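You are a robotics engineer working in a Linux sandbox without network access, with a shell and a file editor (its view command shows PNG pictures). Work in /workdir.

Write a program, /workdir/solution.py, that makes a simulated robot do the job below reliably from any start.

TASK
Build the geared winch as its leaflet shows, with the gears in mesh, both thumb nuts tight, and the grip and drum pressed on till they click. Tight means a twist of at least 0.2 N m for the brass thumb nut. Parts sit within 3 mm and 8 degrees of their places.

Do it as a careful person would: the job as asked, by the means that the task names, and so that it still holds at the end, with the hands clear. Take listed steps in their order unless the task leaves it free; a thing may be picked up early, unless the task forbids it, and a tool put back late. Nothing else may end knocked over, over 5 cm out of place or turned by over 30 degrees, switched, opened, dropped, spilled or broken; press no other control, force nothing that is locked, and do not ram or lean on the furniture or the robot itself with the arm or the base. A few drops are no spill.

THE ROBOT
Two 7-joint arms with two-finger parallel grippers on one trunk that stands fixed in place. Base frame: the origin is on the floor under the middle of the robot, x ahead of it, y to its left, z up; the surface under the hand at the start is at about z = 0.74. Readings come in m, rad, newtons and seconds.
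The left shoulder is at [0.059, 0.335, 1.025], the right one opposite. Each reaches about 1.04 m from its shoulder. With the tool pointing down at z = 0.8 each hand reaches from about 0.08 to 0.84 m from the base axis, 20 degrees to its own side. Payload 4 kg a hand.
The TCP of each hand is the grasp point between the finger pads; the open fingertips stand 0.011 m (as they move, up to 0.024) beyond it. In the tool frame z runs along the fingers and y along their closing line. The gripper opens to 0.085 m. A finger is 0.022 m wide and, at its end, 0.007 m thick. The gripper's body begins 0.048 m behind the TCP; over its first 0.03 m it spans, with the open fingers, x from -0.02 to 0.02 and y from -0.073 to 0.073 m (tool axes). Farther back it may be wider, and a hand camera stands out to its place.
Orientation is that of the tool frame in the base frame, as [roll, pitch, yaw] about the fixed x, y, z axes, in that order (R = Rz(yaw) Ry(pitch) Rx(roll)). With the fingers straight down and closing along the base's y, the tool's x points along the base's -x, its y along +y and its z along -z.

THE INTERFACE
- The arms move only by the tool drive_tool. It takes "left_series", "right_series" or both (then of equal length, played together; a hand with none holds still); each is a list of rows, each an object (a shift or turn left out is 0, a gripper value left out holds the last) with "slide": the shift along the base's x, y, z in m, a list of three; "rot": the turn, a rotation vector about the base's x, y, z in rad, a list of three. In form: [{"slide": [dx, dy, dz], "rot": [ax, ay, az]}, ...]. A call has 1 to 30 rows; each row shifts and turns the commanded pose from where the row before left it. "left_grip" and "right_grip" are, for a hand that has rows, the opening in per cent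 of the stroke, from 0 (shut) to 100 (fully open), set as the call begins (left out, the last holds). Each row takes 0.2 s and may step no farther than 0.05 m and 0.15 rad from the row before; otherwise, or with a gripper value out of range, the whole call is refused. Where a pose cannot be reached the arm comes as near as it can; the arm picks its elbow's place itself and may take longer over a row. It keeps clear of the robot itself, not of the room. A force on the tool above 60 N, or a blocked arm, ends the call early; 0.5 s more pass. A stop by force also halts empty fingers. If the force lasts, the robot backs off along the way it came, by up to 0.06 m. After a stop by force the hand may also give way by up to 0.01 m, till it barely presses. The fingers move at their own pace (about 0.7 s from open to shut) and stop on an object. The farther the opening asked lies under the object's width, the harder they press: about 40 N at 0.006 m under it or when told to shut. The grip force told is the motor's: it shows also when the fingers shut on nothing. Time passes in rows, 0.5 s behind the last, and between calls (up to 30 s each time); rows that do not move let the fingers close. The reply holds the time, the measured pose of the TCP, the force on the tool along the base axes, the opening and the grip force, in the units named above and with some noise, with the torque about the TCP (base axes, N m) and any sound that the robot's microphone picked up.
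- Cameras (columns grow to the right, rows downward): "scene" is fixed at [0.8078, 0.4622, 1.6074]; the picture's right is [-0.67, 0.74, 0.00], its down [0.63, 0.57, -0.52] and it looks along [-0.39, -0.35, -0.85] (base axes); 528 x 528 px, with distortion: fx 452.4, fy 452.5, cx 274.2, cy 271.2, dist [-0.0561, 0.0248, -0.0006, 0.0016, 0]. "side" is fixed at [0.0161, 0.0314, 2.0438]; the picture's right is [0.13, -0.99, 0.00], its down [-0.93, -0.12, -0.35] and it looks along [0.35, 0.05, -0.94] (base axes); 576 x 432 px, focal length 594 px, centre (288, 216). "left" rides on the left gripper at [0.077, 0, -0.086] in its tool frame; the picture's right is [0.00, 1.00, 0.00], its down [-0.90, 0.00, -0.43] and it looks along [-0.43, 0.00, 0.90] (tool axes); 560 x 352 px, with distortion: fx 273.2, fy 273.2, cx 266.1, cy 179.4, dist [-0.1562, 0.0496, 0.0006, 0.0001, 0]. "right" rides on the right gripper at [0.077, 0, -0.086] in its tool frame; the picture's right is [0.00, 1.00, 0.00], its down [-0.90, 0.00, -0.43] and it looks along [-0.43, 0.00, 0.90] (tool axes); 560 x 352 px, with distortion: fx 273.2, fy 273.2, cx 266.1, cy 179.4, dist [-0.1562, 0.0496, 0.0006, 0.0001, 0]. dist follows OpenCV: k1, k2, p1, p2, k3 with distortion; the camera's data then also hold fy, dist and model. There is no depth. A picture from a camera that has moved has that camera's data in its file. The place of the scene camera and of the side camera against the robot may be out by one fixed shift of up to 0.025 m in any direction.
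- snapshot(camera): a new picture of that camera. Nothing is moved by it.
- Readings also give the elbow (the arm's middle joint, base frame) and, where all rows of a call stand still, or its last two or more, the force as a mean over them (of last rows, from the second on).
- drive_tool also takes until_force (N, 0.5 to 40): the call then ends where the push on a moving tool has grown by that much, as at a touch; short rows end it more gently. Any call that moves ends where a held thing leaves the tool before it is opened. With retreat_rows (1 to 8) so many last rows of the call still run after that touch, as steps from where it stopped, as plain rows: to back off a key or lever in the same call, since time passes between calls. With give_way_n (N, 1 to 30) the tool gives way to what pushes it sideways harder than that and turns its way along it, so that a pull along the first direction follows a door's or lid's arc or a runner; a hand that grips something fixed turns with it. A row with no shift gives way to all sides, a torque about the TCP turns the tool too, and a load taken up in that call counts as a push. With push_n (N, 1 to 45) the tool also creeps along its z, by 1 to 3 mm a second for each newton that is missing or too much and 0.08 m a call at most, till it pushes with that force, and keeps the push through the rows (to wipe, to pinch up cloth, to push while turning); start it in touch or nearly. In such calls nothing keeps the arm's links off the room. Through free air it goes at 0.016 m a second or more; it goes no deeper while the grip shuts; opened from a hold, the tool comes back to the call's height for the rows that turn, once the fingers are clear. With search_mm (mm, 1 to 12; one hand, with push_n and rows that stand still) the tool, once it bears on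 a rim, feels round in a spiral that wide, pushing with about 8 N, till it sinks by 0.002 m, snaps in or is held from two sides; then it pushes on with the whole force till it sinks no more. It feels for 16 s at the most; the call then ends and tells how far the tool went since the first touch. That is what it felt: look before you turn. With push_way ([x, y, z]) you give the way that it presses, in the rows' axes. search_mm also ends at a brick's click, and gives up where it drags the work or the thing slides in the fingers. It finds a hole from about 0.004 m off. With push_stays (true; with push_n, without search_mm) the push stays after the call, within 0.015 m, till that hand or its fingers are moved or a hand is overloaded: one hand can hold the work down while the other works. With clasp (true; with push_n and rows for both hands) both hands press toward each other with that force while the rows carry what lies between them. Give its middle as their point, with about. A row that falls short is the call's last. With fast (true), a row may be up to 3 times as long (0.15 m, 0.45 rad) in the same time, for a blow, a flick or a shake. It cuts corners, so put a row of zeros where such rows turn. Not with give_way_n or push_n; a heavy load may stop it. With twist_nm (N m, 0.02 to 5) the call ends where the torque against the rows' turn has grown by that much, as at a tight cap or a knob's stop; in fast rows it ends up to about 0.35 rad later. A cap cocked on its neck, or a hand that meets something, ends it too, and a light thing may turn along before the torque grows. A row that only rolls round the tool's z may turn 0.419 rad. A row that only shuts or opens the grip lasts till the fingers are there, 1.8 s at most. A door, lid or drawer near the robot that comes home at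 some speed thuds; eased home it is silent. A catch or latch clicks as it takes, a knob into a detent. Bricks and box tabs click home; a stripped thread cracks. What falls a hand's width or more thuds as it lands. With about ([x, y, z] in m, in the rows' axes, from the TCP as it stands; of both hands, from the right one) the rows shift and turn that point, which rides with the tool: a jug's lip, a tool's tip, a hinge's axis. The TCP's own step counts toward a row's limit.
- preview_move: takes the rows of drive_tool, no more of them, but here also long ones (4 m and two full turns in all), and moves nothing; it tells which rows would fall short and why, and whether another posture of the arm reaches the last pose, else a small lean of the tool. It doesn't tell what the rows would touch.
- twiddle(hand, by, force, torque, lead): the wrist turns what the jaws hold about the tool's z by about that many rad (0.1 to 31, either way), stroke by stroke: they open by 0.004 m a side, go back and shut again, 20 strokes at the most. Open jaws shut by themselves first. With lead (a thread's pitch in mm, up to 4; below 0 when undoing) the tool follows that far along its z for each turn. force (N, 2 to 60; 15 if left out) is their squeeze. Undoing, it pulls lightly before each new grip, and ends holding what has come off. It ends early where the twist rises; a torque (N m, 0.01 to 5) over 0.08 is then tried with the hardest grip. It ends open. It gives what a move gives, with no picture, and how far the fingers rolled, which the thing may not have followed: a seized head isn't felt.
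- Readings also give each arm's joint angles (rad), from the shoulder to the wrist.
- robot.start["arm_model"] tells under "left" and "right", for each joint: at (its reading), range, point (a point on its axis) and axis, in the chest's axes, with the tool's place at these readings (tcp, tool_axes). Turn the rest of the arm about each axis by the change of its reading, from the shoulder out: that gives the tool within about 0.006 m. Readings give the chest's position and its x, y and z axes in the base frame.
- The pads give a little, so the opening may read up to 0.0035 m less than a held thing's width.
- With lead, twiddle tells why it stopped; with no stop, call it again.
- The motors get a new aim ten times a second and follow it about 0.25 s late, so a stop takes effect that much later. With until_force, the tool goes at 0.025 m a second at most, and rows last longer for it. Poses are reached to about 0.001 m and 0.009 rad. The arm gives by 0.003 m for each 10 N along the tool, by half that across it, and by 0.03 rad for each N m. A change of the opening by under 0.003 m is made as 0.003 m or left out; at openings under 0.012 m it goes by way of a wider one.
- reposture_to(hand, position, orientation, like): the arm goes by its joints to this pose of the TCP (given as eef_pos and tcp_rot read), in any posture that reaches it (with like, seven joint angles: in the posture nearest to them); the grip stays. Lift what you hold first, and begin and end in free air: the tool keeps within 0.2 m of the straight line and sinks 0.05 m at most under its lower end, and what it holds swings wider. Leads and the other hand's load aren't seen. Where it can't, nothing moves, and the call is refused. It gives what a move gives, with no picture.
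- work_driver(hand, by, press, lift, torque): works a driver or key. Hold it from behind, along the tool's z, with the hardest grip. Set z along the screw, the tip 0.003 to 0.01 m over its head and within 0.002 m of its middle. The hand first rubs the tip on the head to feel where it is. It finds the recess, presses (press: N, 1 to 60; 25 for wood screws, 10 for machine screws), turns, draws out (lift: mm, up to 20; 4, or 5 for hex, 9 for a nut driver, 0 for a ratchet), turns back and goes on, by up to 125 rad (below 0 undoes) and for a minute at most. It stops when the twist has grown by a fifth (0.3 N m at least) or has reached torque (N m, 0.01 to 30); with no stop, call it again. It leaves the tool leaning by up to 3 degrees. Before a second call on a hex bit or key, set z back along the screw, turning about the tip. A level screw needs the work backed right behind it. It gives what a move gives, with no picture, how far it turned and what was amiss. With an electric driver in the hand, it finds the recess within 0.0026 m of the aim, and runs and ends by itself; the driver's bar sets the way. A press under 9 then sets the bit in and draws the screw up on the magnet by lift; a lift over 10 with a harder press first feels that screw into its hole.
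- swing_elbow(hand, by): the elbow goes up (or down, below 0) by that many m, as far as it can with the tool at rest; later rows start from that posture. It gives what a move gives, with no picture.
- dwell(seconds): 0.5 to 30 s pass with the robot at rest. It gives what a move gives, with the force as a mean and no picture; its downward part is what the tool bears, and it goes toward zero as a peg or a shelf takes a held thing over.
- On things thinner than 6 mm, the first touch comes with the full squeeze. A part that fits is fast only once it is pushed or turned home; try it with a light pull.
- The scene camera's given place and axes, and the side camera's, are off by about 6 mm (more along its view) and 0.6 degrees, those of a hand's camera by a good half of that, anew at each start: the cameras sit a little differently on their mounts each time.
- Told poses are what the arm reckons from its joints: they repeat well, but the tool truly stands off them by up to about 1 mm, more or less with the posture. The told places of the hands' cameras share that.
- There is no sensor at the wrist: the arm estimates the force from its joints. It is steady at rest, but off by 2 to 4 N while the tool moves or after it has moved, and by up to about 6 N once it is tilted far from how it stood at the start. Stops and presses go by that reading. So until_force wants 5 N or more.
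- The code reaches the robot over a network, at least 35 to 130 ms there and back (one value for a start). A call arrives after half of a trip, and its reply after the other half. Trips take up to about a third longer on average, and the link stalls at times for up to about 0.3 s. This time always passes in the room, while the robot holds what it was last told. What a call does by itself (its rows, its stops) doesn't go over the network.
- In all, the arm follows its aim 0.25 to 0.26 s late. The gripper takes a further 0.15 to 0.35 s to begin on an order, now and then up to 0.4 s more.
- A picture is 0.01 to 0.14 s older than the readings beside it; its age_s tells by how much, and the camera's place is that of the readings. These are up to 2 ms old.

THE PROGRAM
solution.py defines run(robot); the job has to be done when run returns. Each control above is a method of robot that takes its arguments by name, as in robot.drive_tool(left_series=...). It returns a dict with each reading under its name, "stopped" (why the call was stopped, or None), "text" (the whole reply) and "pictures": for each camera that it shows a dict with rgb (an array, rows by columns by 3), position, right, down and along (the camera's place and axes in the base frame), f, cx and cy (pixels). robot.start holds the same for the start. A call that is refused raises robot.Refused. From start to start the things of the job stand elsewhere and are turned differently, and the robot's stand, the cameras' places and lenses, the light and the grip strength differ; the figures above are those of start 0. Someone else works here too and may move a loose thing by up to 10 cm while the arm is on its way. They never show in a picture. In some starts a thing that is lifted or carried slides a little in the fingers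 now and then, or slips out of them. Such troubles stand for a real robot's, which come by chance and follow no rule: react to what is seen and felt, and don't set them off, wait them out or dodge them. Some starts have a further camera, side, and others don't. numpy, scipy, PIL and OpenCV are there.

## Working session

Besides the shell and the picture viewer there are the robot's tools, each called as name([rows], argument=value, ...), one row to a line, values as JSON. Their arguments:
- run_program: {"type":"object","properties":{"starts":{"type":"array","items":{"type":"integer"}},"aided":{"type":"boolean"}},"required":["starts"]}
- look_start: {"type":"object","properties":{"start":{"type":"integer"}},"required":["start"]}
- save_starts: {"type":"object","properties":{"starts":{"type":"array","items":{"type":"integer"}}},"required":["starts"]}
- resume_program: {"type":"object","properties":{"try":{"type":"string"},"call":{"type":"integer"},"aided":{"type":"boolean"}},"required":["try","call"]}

Start 0 reads:
time: 0.0
left_eef_pos: [0.4814, 0.2503, 1.0068]
left_tcp_rot: [3.141, -0.002, 3.14]
left_ft_force: [0.0, 0.0, 0.0]
left_wrist_torque: [0.0, 0.0, 0.0]
left_opening: 0.0851
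left_finger_force: 0.1
left_joint angles: [-0.185, 0.374, -0.522, 1.583, 0.194, 1.239, 2.773]
left_elbow: [0.207, 0.3641, 1.4181]
right_eef_pos: [0.4434, -0.1181, 1.0696]
right_tcp_rot: [-3.142, -0.002, 3.14]
right_ft_force: [0.0, 0.0, 0.0]
right_wrist_torque: [0.0, 0.0, 0.0]
right_opening: 0.0851
right_finger_force: 0.2
right_joint angles: [0.161, 0.351, -0.497, 1.398, 0.166, 1.435, 2.485]
right_elbow: [0.2011, -0.313, 1.421]
chest position: [0.0002, -0.0001, 1.025]
chest axes: [[1.0, 0.0, 0.0], [0.0, 1.0, 0.0], [0.0, 0.0, 1.0]]
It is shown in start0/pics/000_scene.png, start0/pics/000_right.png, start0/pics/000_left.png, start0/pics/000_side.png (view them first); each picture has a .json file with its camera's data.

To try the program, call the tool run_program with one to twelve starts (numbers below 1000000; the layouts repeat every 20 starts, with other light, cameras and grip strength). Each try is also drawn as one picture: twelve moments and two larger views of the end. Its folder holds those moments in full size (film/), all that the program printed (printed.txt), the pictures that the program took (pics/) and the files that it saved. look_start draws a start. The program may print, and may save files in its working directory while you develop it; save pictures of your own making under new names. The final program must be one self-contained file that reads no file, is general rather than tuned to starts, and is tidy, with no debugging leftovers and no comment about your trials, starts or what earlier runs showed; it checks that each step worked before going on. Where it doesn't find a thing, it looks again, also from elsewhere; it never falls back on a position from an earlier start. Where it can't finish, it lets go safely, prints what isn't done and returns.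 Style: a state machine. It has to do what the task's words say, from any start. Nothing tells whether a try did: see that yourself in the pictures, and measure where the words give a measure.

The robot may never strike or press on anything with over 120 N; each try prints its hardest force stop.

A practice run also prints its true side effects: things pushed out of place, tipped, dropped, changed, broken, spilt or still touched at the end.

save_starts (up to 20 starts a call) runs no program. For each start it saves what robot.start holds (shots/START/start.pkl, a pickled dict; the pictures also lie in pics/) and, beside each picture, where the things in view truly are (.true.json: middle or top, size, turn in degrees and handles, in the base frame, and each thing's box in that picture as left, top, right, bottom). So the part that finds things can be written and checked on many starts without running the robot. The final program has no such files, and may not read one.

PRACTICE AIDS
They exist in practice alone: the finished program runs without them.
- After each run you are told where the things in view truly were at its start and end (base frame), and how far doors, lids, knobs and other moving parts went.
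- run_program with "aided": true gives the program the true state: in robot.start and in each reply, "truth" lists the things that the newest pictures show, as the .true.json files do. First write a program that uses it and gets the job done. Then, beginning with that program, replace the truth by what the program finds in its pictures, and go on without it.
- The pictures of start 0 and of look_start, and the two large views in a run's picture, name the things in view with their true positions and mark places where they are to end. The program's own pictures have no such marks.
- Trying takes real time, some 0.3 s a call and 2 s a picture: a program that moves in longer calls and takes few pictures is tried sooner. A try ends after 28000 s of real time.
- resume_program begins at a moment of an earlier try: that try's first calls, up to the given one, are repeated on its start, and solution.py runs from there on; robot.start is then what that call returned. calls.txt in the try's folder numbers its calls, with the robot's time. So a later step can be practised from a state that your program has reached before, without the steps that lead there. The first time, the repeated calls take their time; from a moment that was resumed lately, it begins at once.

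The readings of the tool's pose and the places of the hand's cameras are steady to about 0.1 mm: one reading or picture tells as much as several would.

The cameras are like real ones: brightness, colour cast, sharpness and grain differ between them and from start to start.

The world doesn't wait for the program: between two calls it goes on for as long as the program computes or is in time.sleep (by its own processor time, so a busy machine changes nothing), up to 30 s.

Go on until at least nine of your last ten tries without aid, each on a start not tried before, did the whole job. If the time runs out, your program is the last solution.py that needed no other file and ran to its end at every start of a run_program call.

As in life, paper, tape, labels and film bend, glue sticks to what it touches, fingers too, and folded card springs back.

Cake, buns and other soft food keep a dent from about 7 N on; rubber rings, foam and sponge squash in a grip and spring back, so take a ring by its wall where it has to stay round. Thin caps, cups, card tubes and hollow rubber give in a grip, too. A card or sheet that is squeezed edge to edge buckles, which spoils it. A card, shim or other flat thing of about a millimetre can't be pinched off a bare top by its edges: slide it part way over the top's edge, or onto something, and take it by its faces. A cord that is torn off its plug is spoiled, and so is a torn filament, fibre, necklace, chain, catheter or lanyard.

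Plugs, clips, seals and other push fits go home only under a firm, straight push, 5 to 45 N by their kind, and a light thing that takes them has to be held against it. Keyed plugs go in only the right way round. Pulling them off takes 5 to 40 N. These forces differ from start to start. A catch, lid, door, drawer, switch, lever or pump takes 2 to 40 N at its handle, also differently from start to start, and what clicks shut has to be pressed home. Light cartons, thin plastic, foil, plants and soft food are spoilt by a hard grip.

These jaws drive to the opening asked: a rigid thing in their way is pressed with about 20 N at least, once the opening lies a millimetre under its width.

```bash
cd /workdir; ls -laR . | head -50; cat start0/pics/*.json; nproc; free -g; python3 -c "import cv2, scipy, numpy; print(cv2.__version__, scipy.__version__, numpy.__version__)"; python3 --version
```

```text
.:
total 16
drwxr-xr-x  4 agent agent 4096 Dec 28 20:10 .
drwxr-xr-x 22 root  root  4096 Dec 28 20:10 ..
drwxr-xr-x  2 agent agent 4096 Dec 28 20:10 pics
drwxr-xr-x  3 agent agent 4096 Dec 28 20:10 start0

./pics:
total 8
drwxr-xr-x 2 agent agent 4096 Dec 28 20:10 .
drwxr-xr-x 4 agent agent 4096 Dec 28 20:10 ..

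./start0:
total 12
drwxr-xr-x 3 agent agent 4096 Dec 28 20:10 .
drwxr-xr-x 4 agent agent 4096 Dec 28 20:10 ..
drwxr-xr-x 2 agent agent 4096 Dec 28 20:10 pics

./start0/pics:
total 1380
drwxr-xr-x 2 agent agent   4096 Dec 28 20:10 .
drwxr-xr-x 3 agent agent   4096 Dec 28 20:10 ..
-rw-r--r-- 1 agent agent    275 Jan  1  1970 000_left.json
-rw-r--r-- 1 agent agent 313504 Jan  1  1970 000_left.png
-rw-r--r-- 1 agent agent    275 Jan  1  1970 000_right.json
-rw-r--r-- 1 agent agent 316451 Jan  1  1970 000_right.png
-rw-r--r-- 1 agent agent    277 Jan  1  1970 000_scene.json
-rw-r--r-- 1 agent agent 391323 Jan  1  1970 000_scene.png
-rw-r--r-- 1 agent agent    198 Jan  1  1970 000_side.json
-rw-r--r-- 1 agent agent 360198 Jan  1  1970 000_side.png
{"position": [0.4052, 0.2491, 1.0925], "right": [0.0024, 1.0, -0.0009], "down": [0.9034, -0.0018, 0.4289], "along": [0.4289, -0.0019, -0.9034], "f": 273.2, "cx": 266.1, "cy": 179.4, "fy": 273.2, "dist": [-0.1562, 0.0496, 0.0006, 0.0001, 0], "model": "radial", "age_s": 0.024}{"position": [0.3662, -0.1175, 1.155], "right": [0.0025, 1.0, -0.0013], "down": [0.9035, -0.0018, 0.4286], "along": [0.4286, -0.0023, -0.9035], "f": 273.2, "cx": 266.1, "cy": 179.4, "fy": 273.2, "dist": [-0.1562, 0.0496, 0.0006, 0.0001, 0], "model": "radial", "age_s": 0.025}{"position": [0.8078, 0.4622, 1.6074], "right": [-0.6723, 0.7403, 0.0], "down": [0.6308, 0.5729, -0.5233], "along": [-0.3874, -0.3518, -0.8522], "f": 452.4, "cx": 274.2, "cy": 271.2, "fy": 452.5, "dist": [-0.0561, 0.0248, -0.0006, 0.0016, 0], "model": "radial", "age_s": 0.081}{"position": [0.0161, 0.0314, 2.0438], "right": [0.1305, -0.9915, 0.0], "down": [-0.9282, -0.1221, -0.3514], "along": [0.3484, 0.0458, -0.9362], "f": 593.5, "cx": 288.0, "cy": 216.0, "age_s": 0.048}2
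               total        used        free      shared  buff/cache   available
Mem:               3           0           3           0           0           3
Swap:              0           0           0
4.12.0 1.16.1 2.3.5
Python 3.13.15
```

View /workdir/start0/pics/000_scene.png

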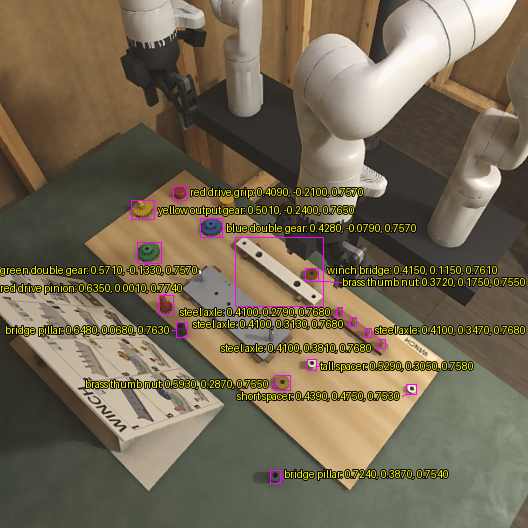

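View /workdir/start0/pics/000_right.png

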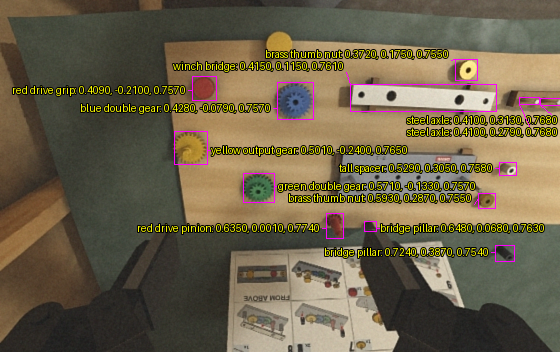

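View /workdir/start0/pics/000_left.png

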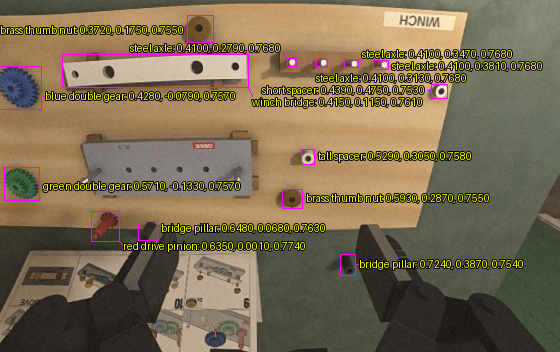

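View /workdir/start0/pics/000_side.png

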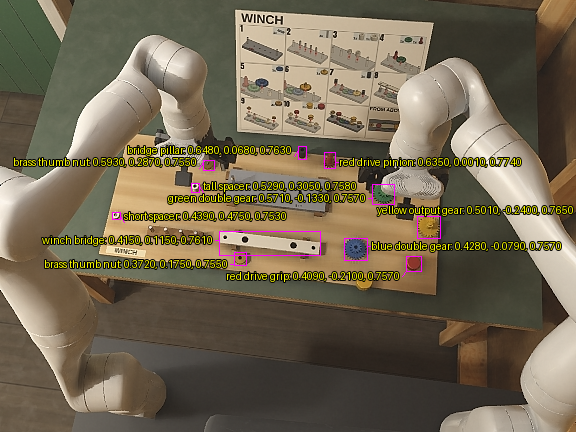

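save_starts(starts=[0,1,2,3,4,5,6,7,8,9,10,11,12,13,14,15,16,17,18,19])

```text
shots/0: start.pkl, pics/000_scene.true.json, pics/000_right.true.json, pics/000_left.true.json, pics/000_side.true.json
shots/1: start.pkl, pics/000_scene.true.json, pics/000_right.true.json, pics/000_left.true.json, pics/000_side.true.json
shots/2: start.pkl, pics/000_scene.true.json, pics/000_right.true.json, pics/000_left.true.json, pics/000_side.true.json
shots/3: start.pkl, pics/000_scene.true.json, pics/000_right.true.json, pics/000_left.true.json, pics/000_side.true.json
shots/4: start.pkl, pics/000_scene.true.json, pics/000_right.true.json, pics/000_left.true.json, pics/000_side.true.json
shots/5: start.pkl, pics/000_scene.true.json, pics/000_right.true.json, pics/000_left.true.json, pics/000_side.true.json
shots/6: start.pkl, pics/000_scene.true.json, pics/000_right.true.json, pics/000_left.true.json, pics/000_side.true.json
shots/7: start.pkl, pics/000_scene.true.json, pics/000_right.true.json, pics/000_left.true.json, pics/000_side.true.json
shots/8: start.pkl, pics/000_scene.true.json, pics/000_right.true.json, pics/000_left.true.json, pics/000_side.true.json
shots/9: start.pkl, pics/000_scene.true.json, pics/000_right.true.json, pics/000_left.true.json, pics/000_side.true.json
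shots/10: start.pkl, pics/000_scene.true.json, pics/000_right.true.json, pics/000_left.true.json, pics/000_side.true.json
shots/11: start.pkl, pics/000_scene.true.json, pics/000_right.true.json, pics/000_left.true.json, pics/000_side.true.json
shots/12: start.pkl, pics/000_scene.true.json, pics/000_right.true.json, pics/000_left.true.json, pics/000_side.true.json
shots/13: start.pkl, pics/000_scene.true.json, pics/000_right.true.json, pics/000_left.true.json, pics/000_side.true.json
shots/14: start.pkl, pics/000_scene.true.json, pics/000_right.true.json, pics/000_left.true.json, pics/000_side.true.json
shots/15: start.pkl, pics/000_scene.true.json, pics/000_right.true.json, pics/000_left.true.json, pics/000_side.true.json
shots/16: start.pkl, pics/000_scene.true.json, pics/000_right.true.json, pics/000_left.true.json, pics/000_side.true.json
shots/17: start.pkl, pics/000_scene.true.json, pics/000_right.true.json, pics/000_left.true.json, pics/000_side.true.json
shots/18: start.pkl, pics/000_scene.true.json, pics/000_right.true.json, pics/000_left.true.json, pics/000_side.true.json
shots/19: start.pkl, pics/000_scene.true.json, pics/000_right.true.json, pics/000_left.true.json, pics/000_side.true.json
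```

```bash
cd /workdir; ls -R shots/0; cat shots/0/pics/000_scene.true.json; python3 -c "
import pickle
d=pickle.load(open('shots/0/start.pkl','rb'))
for k,v in d.items():
    if k=='pictures':
        for c,p in v.items(): print(c,{a:(b if a!='rgb' else b.shape) for a,b in p.items()})
    else: print(k,v)
"
```

```text
shots/0:
pics
start.pkl

shots/0/pics:
000_left.json
000_left.png
000_left.true.json
000_right.json
000_right.png
000_right.true.json
000_scene.json
000_scene.png
000_scene.true.json
000_side.json
000_side.png
000_side.true.json
{"time_s": 0.0, "things": [{"name": "steel axle", "centre": [0.41, 0.381, 0.768], "size": [0.008, 0.008, 0.038], "yaw": -90.0, "tilt": 0, "foot_top_z": [0.749, 0.787], "box": [378, 339, 385, 348]}, {"name": "steel axle", "centre": [0.41, 0.347, 0.768], "size": [0.008, 0.008, 0.038], "yaw": -90.0, "tilt": 0, "foot_top_z": [0.749, 0.787], "box": [364, 328, 371, 337]}, {"name": "steel axle", "centre": [0.41, 0.313, 0.768], "size": [0.008, 0.008, 0.038], "yaw": -90.0, "tilt": 0, "foot_top_z": [0.749, 0.787], "box": [350, 317, 356, 326]}, {"name": "steel axle", "centre": [0.41, 0.279, 0.768], "size": [0.008, 0.008, 0.038], "yaw": -90.0, "tilt": 0, "foot_top_z": [0.749, 0.787], "box": [337, 307, 342, 316]}, {"name": "short spacer", "centre": [0.439, 0.475, 0.753], "size": [0.016, 0.015, 0.009], "yaw": 92.0, "tilt": 0, "foot_top_z": [0.749, 0.758], "box": [406, 384, 416, 394]}, {"name": "tall spacer", "centre": [0.529, 0.305, 0.758], "size": [0.016, 0.015, 0.018], "yaw": -94.0, "tilt": 0, "foot_top_z": [0.749, 0.767], "box": [307, 359, 316, 370]}, {"name": "red drive pinion", "centre": [0.635, 0.001, 0.774], "size": [0.028, 0.028, 0.05], "yaw": 75.0, "tilt": 0, "foot_top_z": [0.749, 0.799], "box": [159, 295, 173, 314]}, {"name": "green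 double gear", "centre": [0.571, -0.133, 0.757], "size": [0.051, 0.051, 0.017], "yaw": 103.0, "tilt": 0, "foot_top_z": [0.749, 0.766], "box": [137, 242, 161, 263]}, {"name": "blue double gear", "centre": [0.428, -0.079, 0.757], "size": [0.051, 0.051, 0.017], "yaw": -61.0, "tilt": 0, "foot_top_z": [0.749, 0.766], "box": [200, 218, 222, 237]}, {"name": "yellow output gear", "centre": [0.501, -0.24, 0.765], "size": [0.051, 0.051, 0.032], "yaw": -114.0, "tilt": 0, "foot_top_z": [0.749, 0.781], "box": [131, 200, 154, 219]}, {"name": "bridge pillar", "centre": [0.724, 0.387, 0.754], "size": [0.018, 0.017, 0.029], "yaw": 171.0, "tilt": 0, "foot_top_z": [0.74, 0.769], "box": [270, 470, 280, 483]}, {"name": "bridge pillar", "centre": [0.648, 0.068, 0.763], "size": [0.018, 0.017, 0.029], "yaw": 56.0, "tilt": 0, "foot_top_z": [0.749, 0.778], "box": [176, 322, 187, 337]}, {"name": "winch bridge", "centre": [0.415, 0.115, 0.761], "size": [0.226, 0.028, 0.007], "yaw": -90.0, "tilt": 0, "foot_top_z": [0.758, 0.765], "box": [235, 237, 323, 306]}, {"name": "brass thumb nut", "centre": [0.372, 0.175, 0.755], "size": [0.026, 0.025, 0.013], "yaw": 160.0, "tilt": 0, "foot_top_z": [0.749, 0.762], "box": [305, 268, 318, 281]}, {"name": "brass thumb nut", "centre": [0.593, 0.287, 0.755], "size": [0.026, 0.025, 0.013], "yaw": -178.0, "tilt": 0, "foot_top_z": [0.749, 0.762], "box": [275, 375, 290, 390]}, {"name": "red drive grip", "centre": [0.409, -0.21, 0.757], "size": [0.03, 0.03, 0.016], "yaw": 78.0, "tilt": 0, "foot_top_z": [0.749, 0.765], "box": [173, 186, 186, 200]}]}stopped None
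text time: 0.0
left_eef_pos: [0.4814, 0.2503, 1.0068]
left_tcp_rot: [3.141, -0.002, 3.14]
left_ft_force: [0.0, 0.0, 0.0]
left_wrist_torque: [0.0, 0.0, 0.0]
left_opening: 0.0851
left_finger_force: 0.1
left_joint angles: [-0.185, 0.374, -0.522, 1.583, 0.194, 1.239, 2.773]
left_elbow: [0.207, 0.3641, 1.4181]
right_eef_pos: [0.4434, -0.1181, 1.0696]
right_tcp_rot: [-3.142, -0.002, 3.14]
right_ft_force: [0.0, 0.0, 0.0]
right_wrist_torque: [0.0, 0.0, 0.0]
right_opening: 0.0851
right_finger_force: 0.2
right_joint angles: [0.161, 0.351, -0.497, 1.398, 0.166, 1.435, 2.485]
right_elbow: [0.2011, -0.313, 1.421]
chest position: [0.0002, -0.0001, 1.025]
chest axes: [[1.0, 0.0, 0.0], [0.0, 1.0, 0.0], [0.0, 0.0, 1.0]]
time 0.0
left_eef_pos [0.4814, 0.2503, 1.0068]
left_tcp_rot [3.141, -0.002, 3.14]
left_ft_force [0.0, 0.0, 0.0]
left_wrist_torque [0.0, 0.0, 0.0]
left_opening 0.0851
left_finger_force 0.1
left_joint angles [-0.185, 0.374, -0.522, 1.583, 0.194, 1.239, 2.773]
left_elbow [0.207, 0.3641, 1.4181]
right_eef_pos [0.4434, -0.1181, 1.0696]
right_tcp_rot [-3.142, -0.002, 3.14]
right_ft_force [0.0, 0.0, 0.0]
right_wrist_torque [0.0, 0.0, 0.0]
right_opening 0.0851
right_finger_force 0.2
right_joint angles [0.161, 0.351, -0.497, 1.398, 0.166, 1.435, 2.485]
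right_elbow [0.2011, -0.313, 1.421]
chest position [0.0002, -0.0001, 1.025]
chest axes [[1.0, 0.0, 0.0], [0.0, 1.0, 0.0], [0.0, 0.0, 1.0]]
scene {'position': array([0.8078, 0.4622, 1.6074]), 'right': array([-0.6723,  0.7403,  0.    ]), 'down': array([ 0.6308,  0.5729, -0.5233]), 'along': array([-0.3874, -0.3518, -0.8522]), 'f': 452.4, 'cx': 274.2, 'cy': 271.2, 'fy': 452.5, 'dist': array([-0.0561,  0.0248, -0.0006,  0.0016,  0.    ]), 'model': 'radial', 'age_s': 0.081, 'rgb': (528, 528, 3)}
right {'position': array([ 0.3662, -0.1175,  1.155 ]), 'right': array([ 0.0025,  1.    , -0.0013]), 'down': array([ 0.9035, -0.0018,  0.4286]), 'along': array([ 0.4286, -0.0023, -0.9035]), 'f': 273.2, 'cx': 266.1, 'cy': 179.4, 'fy': 273.2, 'dist': array([-1.562e-01,  4.960e-02,  6.000e-04,  1.000e-04,  0.000e+00]), 'model': 'radial', 'age_s': 0.025, 'rgb': (352, 560, 3)}
left {'position': array([0.4052, 0.2491, 1.0925]), 'right': array([ 2.4e-03,  1.0e+00, -9.0e-04]), 'down': array([ 0.9034, -0.0018,  0.4289]), 'along': array([ 0.4289, -0.0019, -0.9034]), 'f': 273.2, 'cx': 266.1, 'cy': 179.4, 'fy': 273.2, 'dist': array([-1.562e-01,  4.960e-02,  6.000e-04,  1.000e-04,  0.000e+00]), 'model': 'radial', 'age_s': 0.024, 'rgb': (352, 560, 3)}
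side {'position': array([0.0161, 0.0314, 2.0438]), 'right': array([ 0.1305, -0.9915,  0.    ]), 'down': array([-0.9282, -0.1221, -0.3514]), 'along': array([ 0.3484,  0.0458, -0.9362]), 'f': 593.5, 'cx': 288.0, 'cy': 216.0, 'age_s': 0.048, 'rgb': (432, 576, 3)}
arm_model {'left': {'at': [-0.1857, 0.37333, -0.52185, 1.58232, 0.19321, 1.23883, 2.77298], 'range': [[-3.05433, 3.05433], [-2.19911, 2.19911], [-3.05433, 3.05433], [0.03491, 2.53073], [-3.05433, 3.05433], [-2.04204, 2.04204], [-3.05433, 3.05433]], 'point': [[0.06, 0.33, -0.1284], [0.059, 0.3353, 0.0], [0.1332, 0.3557, 0.1959], [0.2068, 0.3639, 0.3929], [0.3885, 0.2867, 0.326], [0.4818, 0.2503, 0.2913], [0.4816, 0.2502, 0.1239]], 'axis': [[0.0, 0.0, -1.0], [-0.1846, 0.9828, 0.0], [0.3585, 0.0673, 0.9311], [0.2962, 0.9377, -0.1818], [0.8811, -0.3417, -0.3269], [0.3614, 0.9324, -0.0004], [-0.0011, 0.0, -1.0]], 'slides': [False, False, False, False, False, False, False], 'tcp': [0.4814, 0.2502, -0.0182], 'tool_axes': [[-1.0, 0.0012, 0.0011], [0.0012, 1.0, 0.0], [-0.0011, 0.0, -1.0]]}, 'right': {'at': [0.16109, 0.35116, -0.49794, 1.39801, 0.16598, 1.43518, 2.48483], 'range': [[-3.05433, 3.05433], [-2.19911, 2.19911], [-3.05433, 3.05433], [0.03491, 2.53073], [-3.05433, 3.05433], [-2.04204, 2.04204], [-3.05433, 3.05433]], 'point': [[0.06, -0.33, -0.1284], [0.0609, -0.3353, 0.0], [0.1333, -0.33, 0.1975], [0.201, -0.3133, 0.3961], [0.3609, -0.1823, 0.3688], [0.444, -0.1182, 0.3543], [0.4437, -0.1181, 0.1869]], 'axis': [[0.0, 0.0, 1.0], [-0.1604, 0.9871, 0.0], [-0.3395, -0.0552, -0.939], [-0.5836, 0.7953, 0.1643], [-0.7851, -0.6042, 0.1363], [-0.6098, 0.7925, 0.0006], [0.0012, 0.0002, 1.0]], 'slides': [False, False, False, False, False, False, False], 'tcp': [0.4435, -0.1181, 0.0448], 'tool_axes': [[-1.0, 0.0009, 0.0012], [0.0009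, 1.0, -0.0002], [-0.0012, -0.0002, -1.0]]}}
```

```bash
cd /workdir; mkdir -p v; cat > mont.py <<'E'
import sys,cv2,numpy as np
def mont(files,cols,out,scale=1.0):
    ims=[cv2.imread(f) if isinstance(f,str) else f for f in files]
    ims=[i for i in ims if i is not None]
    ims=[cv2.resize(i,None,fx=scale,fy=scale,interpolation=cv2.INTER_CUBIC if scale>1 else cv2.INTER_AREA) for i in ims]
    h=max(i.shape[0] for i in ims);w=max(i.shape[1] for i in ims)
    rows=(len(ims)+cols-1)//cols
    M=np.zeros((rows*h,cols*w,3),np.uint8)
    for k,i in enumerate(ims): M[k//cols*h:k//cols*h+i.shape[0],k%cols*w:k%cols*w+i.shape[1]]=i
    cv2.imwrite(out,M)
if __name__=='__main__':
    mont(sys.argv[4:],int(sys.argv[2]),sys.argv[1],float(sys.argv[3]))
E
python3 mont.py v/a.png 4 0.85 $(for i in 0 1 2 3 4 5 6 7 8 9 10 11; do echo shots/$i/pics/000_side.png; done)
python3 mont.py v/b.png 4 0.85 $(for i in 0 1 2 3 4 5 6 7 8 9 10 11; do echo shots/$i/pics/000_scene.png; done)
python3 - <<'E'
import json,glob,pickle
for s in range(20):
    T={}
    for f in glob.glob(f'shots/{s}/pics/*.true.json'):
        for t in json.load(open(f))['things']:
            T[(t['name'],tuple(t['centre']))]=t
    d=pickle.load(open(f'shots/{s}/start.pkl','rb'))
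    print('== ',s,list(d['pictures']),d['left_eef_pos'],d['right_eef_pos'],d['chest position'], d['pictures']['left']['f'],d['pictures']['left']['cx'])
    if s<4:
      for k in sorted(T): t=T[k];print('   ',t['name'],t['centre'],t['size'],t['yaw'],t['tilt'],t['foot_top_z'])
    else: print(len(T),sorted(set(k[0] for k in T)))
E
```

```text
==  0 ['scene', 'right', 'left', 'side'] [0.4814, 0.2503, 1.0068] [0.4434, -0.1181, 1.0696] [0.0002, -0.0001, 1.025] 273.2 266.1
    blue double gear [0.428, -0.079, 0.757] [0.051, 0.051, 0.017] -61.0 0 [0.749, 0.766]
    brass thumb nut [0.372, 0.175, 0.755] [0.026, 0.025, 0.013] 160.0 0 [0.749, 0.762]
    brass thumb nut [0.593, 0.287, 0.755] [0.026, 0.025, 0.013] -178.0 0 [0.749, 0.762]
    bridge pillar [0.648, 0.068, 0.763] [0.018, 0.017, 0.029] 56.0 0 [0.749, 0.778]
    bridge pillar [0.724, 0.387, 0.754] [0.018, 0.017, 0.029] 171.0 0 [0.74, 0.769]
    green double gear [0.571, -0.133, 0.757] [0.051, 0.051, 0.017] 103.0 0 [0.749, 0.766]
    red drive grip [0.409, -0.21, 0.757] [0.03, 0.03, 0.016] 78.0 0 [0.749, 0.765]
    red drive pinion [0.635, 0.001, 0.774] [0.028, 0.028, 0.05] 75.0 0 [0.749, 0.799]
    short spacer [0.439, 0.475, 0.753] [0.016, 0.015, 0.009] 92.0 0 [0.749, 0.758]
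    steel axle [0.41, 0.279, 0.768] [0.008, 0.008, 0.038] -90.0 0 [0.749, 0.787]
    steel axle [0.41, 0.313, 0.768] [0.008, 0.008, 0.038] -90.0 0 [0.749, 0.787]
    steel axle [0.41, 0.347, 0.768] [0.008, 0.008, 0.038] -90.0 0 [0.749, 0.787]
    steel axle [0.41, 0.381, 0.768] [0.008, 0.008, 0.038] -90.0 0 [0.749, 0.787]
    tall spacer [0.529, 0.305, 0.758] [0.016, 0.015, 0.018] -94.0 0 [0.749, 0.767]
    winch bridge [0.415, 0.115, 0.761] [0.226, 0.028, 0.007] -90.0 0 [0.758, 0.765]
    yellow output gear [0.501, -0.24, 0.765] [0.051, 0.051, 0.032] -114.0 0 [0.749, 0.781]
==  1 ['scene', 'right', 'left', 'side'] [0.5198, 0.159, 1.0288] [0.53, -0.3931, 1.0035] [-0.0, -0.0001, 1.0248] 273.2 266.1
    blue double gear [0.365, -0.15, 0.757] [0.051, 0.051, 0.017] 62.0 0 [0.749, 0.766]
    brass thumb nut [0.302, 0.087, 0.755] [0.026, 0.025, 0.013] 122.0 0 [0.749, 0.762]
    brass thumb nut [0.62, 0.32, 0.746] [0.026, 0.025, 0.013] 131.0 0 [0.74, 0.753]
    bridge pillar [0.524, 0.254, 0.763] [0.018, 0.017, 0.029] 41.0 0 [0.749, 0.778]
    bridge pillar [0.585, 0.237, 0.763] [0.018, 0.017, 0.029] 132.0 0 [0.749, 0.778]
    green double gear [0.565, -0.148, 0.757] [0.051, 0.051, 0.017] -23.0 0 [0.749, 0.766]
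    red drive grip [0.458, -0.331, 0.757] [0.03, 0.03, 0.016] -57.0 0 [0.749, 0.765]
    red drive pinion [0.562, -0.331, 0.774] [0.028, 0.028, 0.05] 18.0 0 [0.749, 0.799]
    short spacer [0.429, 0.373, 0.753] [0.016, 0.015, 0.009] 165.0 0 [0.749, 0.758]
    steel axle [0.36, 0.179, 0.768] [0.008, 0.008, 0.038] -90.0 0 [0.749, 0.787]
    steel axle [0.36, 0.213, 0.768] [0.008, 0.008, 0.038] -90.0 0 [0.749, 0.787]
    steel axle [0.36, 0.247, 0.768] [0.008, 0.008, 0.038] -90.0 0 [0.749, 0.787]
    steel axle [0.36, 0.281, 0.768] [0.008, 0.008, 0.038] -90.0 0 [0.749, 0.787]
    tall spacer [0.282, 0.331, 0.749] [0.016, 0.015, 0.018] 83.0 0 [0.74, 0.758]
    winch bridge [0.365, 0.015, 0.761] [0.226, 0.028, 0.007] -90.0 0 [0.758, 0.765]
    yellow output gear [0.283, -0.258, 0.762] [0.051, 0.051, 0.032] 6.0 16 [0.739, 0.785]
==  2 ['scene', 'right', 'left', 'side'] [0.4404, 0.1321, 1.0576] [0.5038, -0.3471, 1.0304] [-0.0001, 0.0, 1.0249] 273.2 266.1
    blue double gear [0.542, -0.22, 0.757] [0.051, 0.051, 0.017] -116.0 0 [0.749, 0.766]
    brass thumb nut [0.613, 0.145, 0.755] [0.026, 0.025, 0.013] -171.0 0 [0.749, 0.762]
    brass thumb nut [0.68, 0.151, 0.755] [0.026, 0.025, 0.013] -22.0 0 [0.749, 0.762]
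    bridge pillar [0.721, 0.235, 0.763] [0.018, 0.017, 0.029] -179.0 0 [0.749, 0.778]
    bridge pillar [0.723, 0.32, 0.763] [0.018, 0.017, 0.029] -144.0 0 [0.749, 0.778]
    green double gear [0.745, -0.331, 0.757] [0.051, 0.051, 0.017] 2.0 0 [0.749, 0.766]
    red drive grip [0.488, -0.358, 0.757] [0.03, 0.03, 0.016] 1.0 0 [0.749, 0.765]
    red drive pinion [0.751, -0.216, 0.774] [0.028, 0.028, 0.05] 41.0 0 [0.749, 0.799]
    short spacer [0.431, 0.207, 0.744] [0.016, 0.015, 0.009] -162.0 0 [0.74, 0.749]
    steel axle [0.51, 0.129, 0.768] [0.008, 0.008, 0.038] -90.0 0 [0.749, 0.787]
    steel axle [0.51, 0.163, 0.768] [0.008, 0.008, 0.038] -90.0 0 [0.749, 0.787]
    steel axle [0.51, 0.197, 0.768] [0.008, 0.008, 0.038] -90.0 0 [0.749, 0.787]
    steel axle [0.51, 0.231, 0.768] [0.008, 0.008, 0.038] -90.0 0 [0.749, 0.787]
    tall spacer [0.466, 0.032, 0.758] [0.016, 0.015, 0.018] -11.0 0 [0.749, 0.767]
    winch bridge [0.515, -0.035, 0.761] [0.226, 0.028, 0.007] -90.0 0 [0.758, 0.765]
    yellow output gear [0.43, -0.131, 0.762] [0.051, 0.051, 0.032] 168.0 14 [0.739, 0.785]
==  3 ['scene', 'right', 'left', 'side'] [0.4448, 0.1176, 1.0607] [0.4809, -0.2537, 1.0778] [-0.0001, -0.0001, 1.0246] 273.2 266.1
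    blue double gear [0.408, -0.328, 0.757] [0.051, 0.051, 0.017] -65.0 0 [0.749, 0.766]
    brass thumb nut [0.282, 0.351, 0.755] [0.026, 0.025, 0.013] 57.0 0 [0.749, 0.762]
    brass thumb nut [0.541, 0.074, 0.755] [0.026, 0.025, 0.013] -112.0 0 [0.749, 0.762]
    bridge pillar [0.52, 0.135, 0.763] [0.018, 0.017, 0.029] 92.0 0 [0.749, 0.778]
    bridge pillar [0.535, 0.407, 0.754] [0.018, 0.017, 0.029] 35.0 0 [0.74, 0.769]
    green double gear [0.543, -0.253, 0.757] [0.051, 0.051, 0.017] -105.0 0 [0.749, 0.766]
    red drive grip [0.248, -0.171, 0.757] [0.03, 0.03, 0.016] -175.0 0 [0.749, 0.765]
    red drive pinion [0.548, -0.317, 0.774] [0.028, 0.028, 0.05] 161.0 0 [0.749, 0.799]
    short spacer [0.233, 0.066, 0.744] [0.016, 0.015, 0.009] -127.0 0 [0.74, 0.749]
    steel axle [0.31, 0.179, 0.768] [0.008, 0.008, 0.038] -90.0 0 [0.749, 0.787]
    steel axle [0.31, 0.213, 0.768] [0.008, 0.008, 0.038] -90.0 0 [0.749, 0.787]
    steel axle [0.31, 0.247, 0.768] [0.008, 0.008, 0.038] -90.0 0 [0.749, 0.787]
    steel axle [0.31, 0.281, 0.768] [0.008, 0.008, 0.038] -90.0 0 [0.749, 0.787]
    tall spacer [0.429, 0.168, 0.758] [0.016, 0.015, 0.018] -159.0 0 [0.749, 0.767]
    winch bridge [0.315, 0.015, 0.761] [0.226, 0.028, 0.007] -90.0 0 [0.758, 0.765]
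    yellow output gear [0.463, -0.224, 0.765] [0.051, 0.051, 0.032] 146.0 0 [0.749, 0.781]
==  4 ['scene', 'right', 'left', 'side'] [0.4106, 0.2075, 1.0975] [0.5168, -0.1678, 1.0308] [-0.0001, 0.0, 1.0248] 273.2 266.1
16 ['blue double gear', 'brass thumb nut', 'bridge pillar', 'green double gear', 'red drive grip', 'red drive pinion', 'short spacer', 'steel axle', 'tall spacer', 'winch bridge', 'yellow output gear']
==  5 ['scene', 'right', 'left', 'side'] [0.4541, 0.3, 1.031] [0.5063, -0.199, 1.0558] [0.0001, 0.0001, 1.0247] 273.2 266.1
16 ['blue double gear', 'brass thumb nut', 'bridge pillar', 'green double gear', 'red drive grip', 'red drive pinion', 'short spacer', 'steel axle', 'tall spacer', 'winch bridge', 'yellow output gear']
==  6 ['scene', 'right', 'left', 'side'] [0.5058, 0.1984, 1.0537] [0.4955, -0.2238, 1.0508] [-0.0001, 0.0001, 1.0247] 273.2 266.1
16 ['blue double gear', 'brass thumb nut', 'bridge pillar', 'green double gear', 'red drive grip', 'red drive pinion', 'short spacer', 'steel axle', 'tall spacer', 'winch bridge', 'yellow output gear']
==  7 ['scene', 'right', 'left', 'side'] [0.4477, 0.1042, 1.0612] [0.4535, -0.2986, 1.0474] [-0.0, -0.0, 1.0249] 273.2 266.1
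16 ['blue double gear', 'brass thumb nut', 'bridge pillar', 'green double gear', 'red drive grip', 'red drive pinion', 'short spacer', 'steel axle', 'tall spacer', 'winch bridge', 'yellow output gear']
==  8 ['scene', 'right', 'left', 'side'] [0.504, 0.2019, 1.0196] [0.4781, -0.2583, 1.0381] [0.0, 0.0001, 1.025] 273.2 266.1
16 ['blue double gear', 'brass thumb nut', 'bridge pillar', 'green double gear', 'red drive grip', 'red drive pinion', 'short spacer', 'steel axle', 'tall spacer', 'winch bridge', 'yellow output gear']
==  9 ['scene', 'right', 'left', 'side'] [0.4328, 0.1552, 1.0964] [0.4258, -0.1747, 1.0822] [-0.0002, 0.0001, 1.0248] 273.2 266.1
16 ['blue double gear', 'brass thumb nut', 'bridge pillar', 'green double gear', 'red drive grip', 'red drive pinion', 'short spacer', 'steel axle', 'tall spacer', 'winch bridge', 'yellow output gear']
==  10 ['scene', 'right', 'left', 'side'] [0.5251, 0.1397, 1.0146] [0.5114, -0.3769, 1.0644] [0.0001, 0.0002, 1.0248] 273.2 266.1
16 ['blue double gear', 'brass thumb nut', 'bridge pillar', 'green double gear', 'red drive grip', 'red drive pinion', 'short spacer', 'steel axle', 'tall spacer', 'winch bridge', 'yellow output gear']
==  11 ['scene', 'right', 'left', 'side'] [0.4523, 0.0824, 1.0908] [0.4737, -0.2672, 1.0794] [-0.0, -0.0, 1.0248] 273.2 266.1
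16 ['blue double gear', 'brass thumb nut', 'bridge pillar', 'green double gear', 'red drive grip', 'red drive pinion', 'short spacer', 'steel axle', 'tall spacer', 'winch bridge', 'yellow output gear']
==  12 ['scene', 'right', 'left', 'side'] [0.4414, 0.1297, 1.0756] [0.4535, -0.2988, 1.0511] [-0.0, -0.0001, 1.0248] 273.2 266.1
16 ['blue double gear', 'brass thumb nut', 'bridge pillar', 'green double gear', 'red drive grip', 'red drive pinion', 'short spacer', 'steel axle', 'tall spacer', 'winch bridge', 'yellow output gear']
==  13 ['scene', 'right', 'left', 'side'] [0.5144, 0.1748, 1.0288] [0.4288, -0.1671, 1.0904] [0.0, 0.0001, 1.0247] 273.2 266.1
16 ['blue double gear', 'brass thumb nut', 'bridge pillar', 'green double gear', 'red drive grip', 'red drive pinion', 'short spacer', 'steel axle', 'tall spacer', 'winch bridge', 'yellow output gear']
==  14 ['scene', 'right', 'left', 'side'] [0.4559, 0.2963, 1.0359] [0.4504, -0.0929, 1.0949] [0.0001, -0.0, 1.0248] 273.2 266.1
16 ['blue double gear', 'brass thumb nut', 'bridge pillar', 'green double gear', 'red drive grip', 'red drive pinion', 'short spacer', 'steel axle', 'tall spacer', 'winch bridge', 'yellow output gear']
==  15 ['scene', 'right', 'left', 'side'] [0.5022, 0.2071, 1.0439] [0.5084, -0.1928, 1.0298] [0.0, 0.0001, 1.025] 273.2 266.1
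16 ['blue double gear', 'brass thumb nut', 'bridge pillar', 'green double gear', 'red drive grip', 'red drive pinion', 'short spacer', 'steel axle', 'tall spacer', 'winch bridge', 'yellow output gear']
==  16 ['scene', 'right', 'left', 'side'] [0.5132, 0.1788, 1.0421] [0.4818, -0.2519, 1.0486] [0.0001, -0.0, 1.0246] 273.2 266.1
16 ['blue double gear', 'brass thumb nut', 'bridge pillar', 'green double gear', 'red drive grip', 'red drive pinion', 'short spacer', 'steel axle', 'tall spacer', 'winch bridge', 'yellow output gear']
==  17 ['scene', 'right', 'left', 'side'] [0.4936, 0.3875, 1.0006] [0.4408, -0.1302, 1.0465] [0.0002, 0.0001, 1.0246] 273.2 266.1
16 ['blue double gear', 'brass thumb nut', 'bridge pillar', 'green double gear', 'red drive grip', 'red drive pinion', 'short spacer', 'steel axle', 'tall spacer', 'winch bridge', 'yellow output gear']
==  18 ['scene', 'right', 'left', 'side'] [0.42, 0.1871, 1.0922] [0.5186, -0.1626, 1.0161] [-0.0001, -0.0001, 1.0247] 273.2 266.1
16 ['blue double gear', 'brass thumb nut', 'bridge pillar', 'green double gear', 'red drive grip', 'red drive pinion', 'short spacer', 'steel axle', 'tall spacer', 'winch bridge', 'yellow output gear']
==  19 ['scene', 'right', 'left', 'side'] [0.5145, 0.1744, 0.9895] [0.5014, -0.2108, 1.0005] [0.0001, -0.0, 1.025] 273.2 266.1
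16 ['blue double gear', 'brass thumb nut', 'bridge pillar', 'green double gear', 'red drive grip', 'red drive pinion', 'short spacer', 'steel axle', 'tall spacer', 'winch bridge', 'yellow output gear']
```

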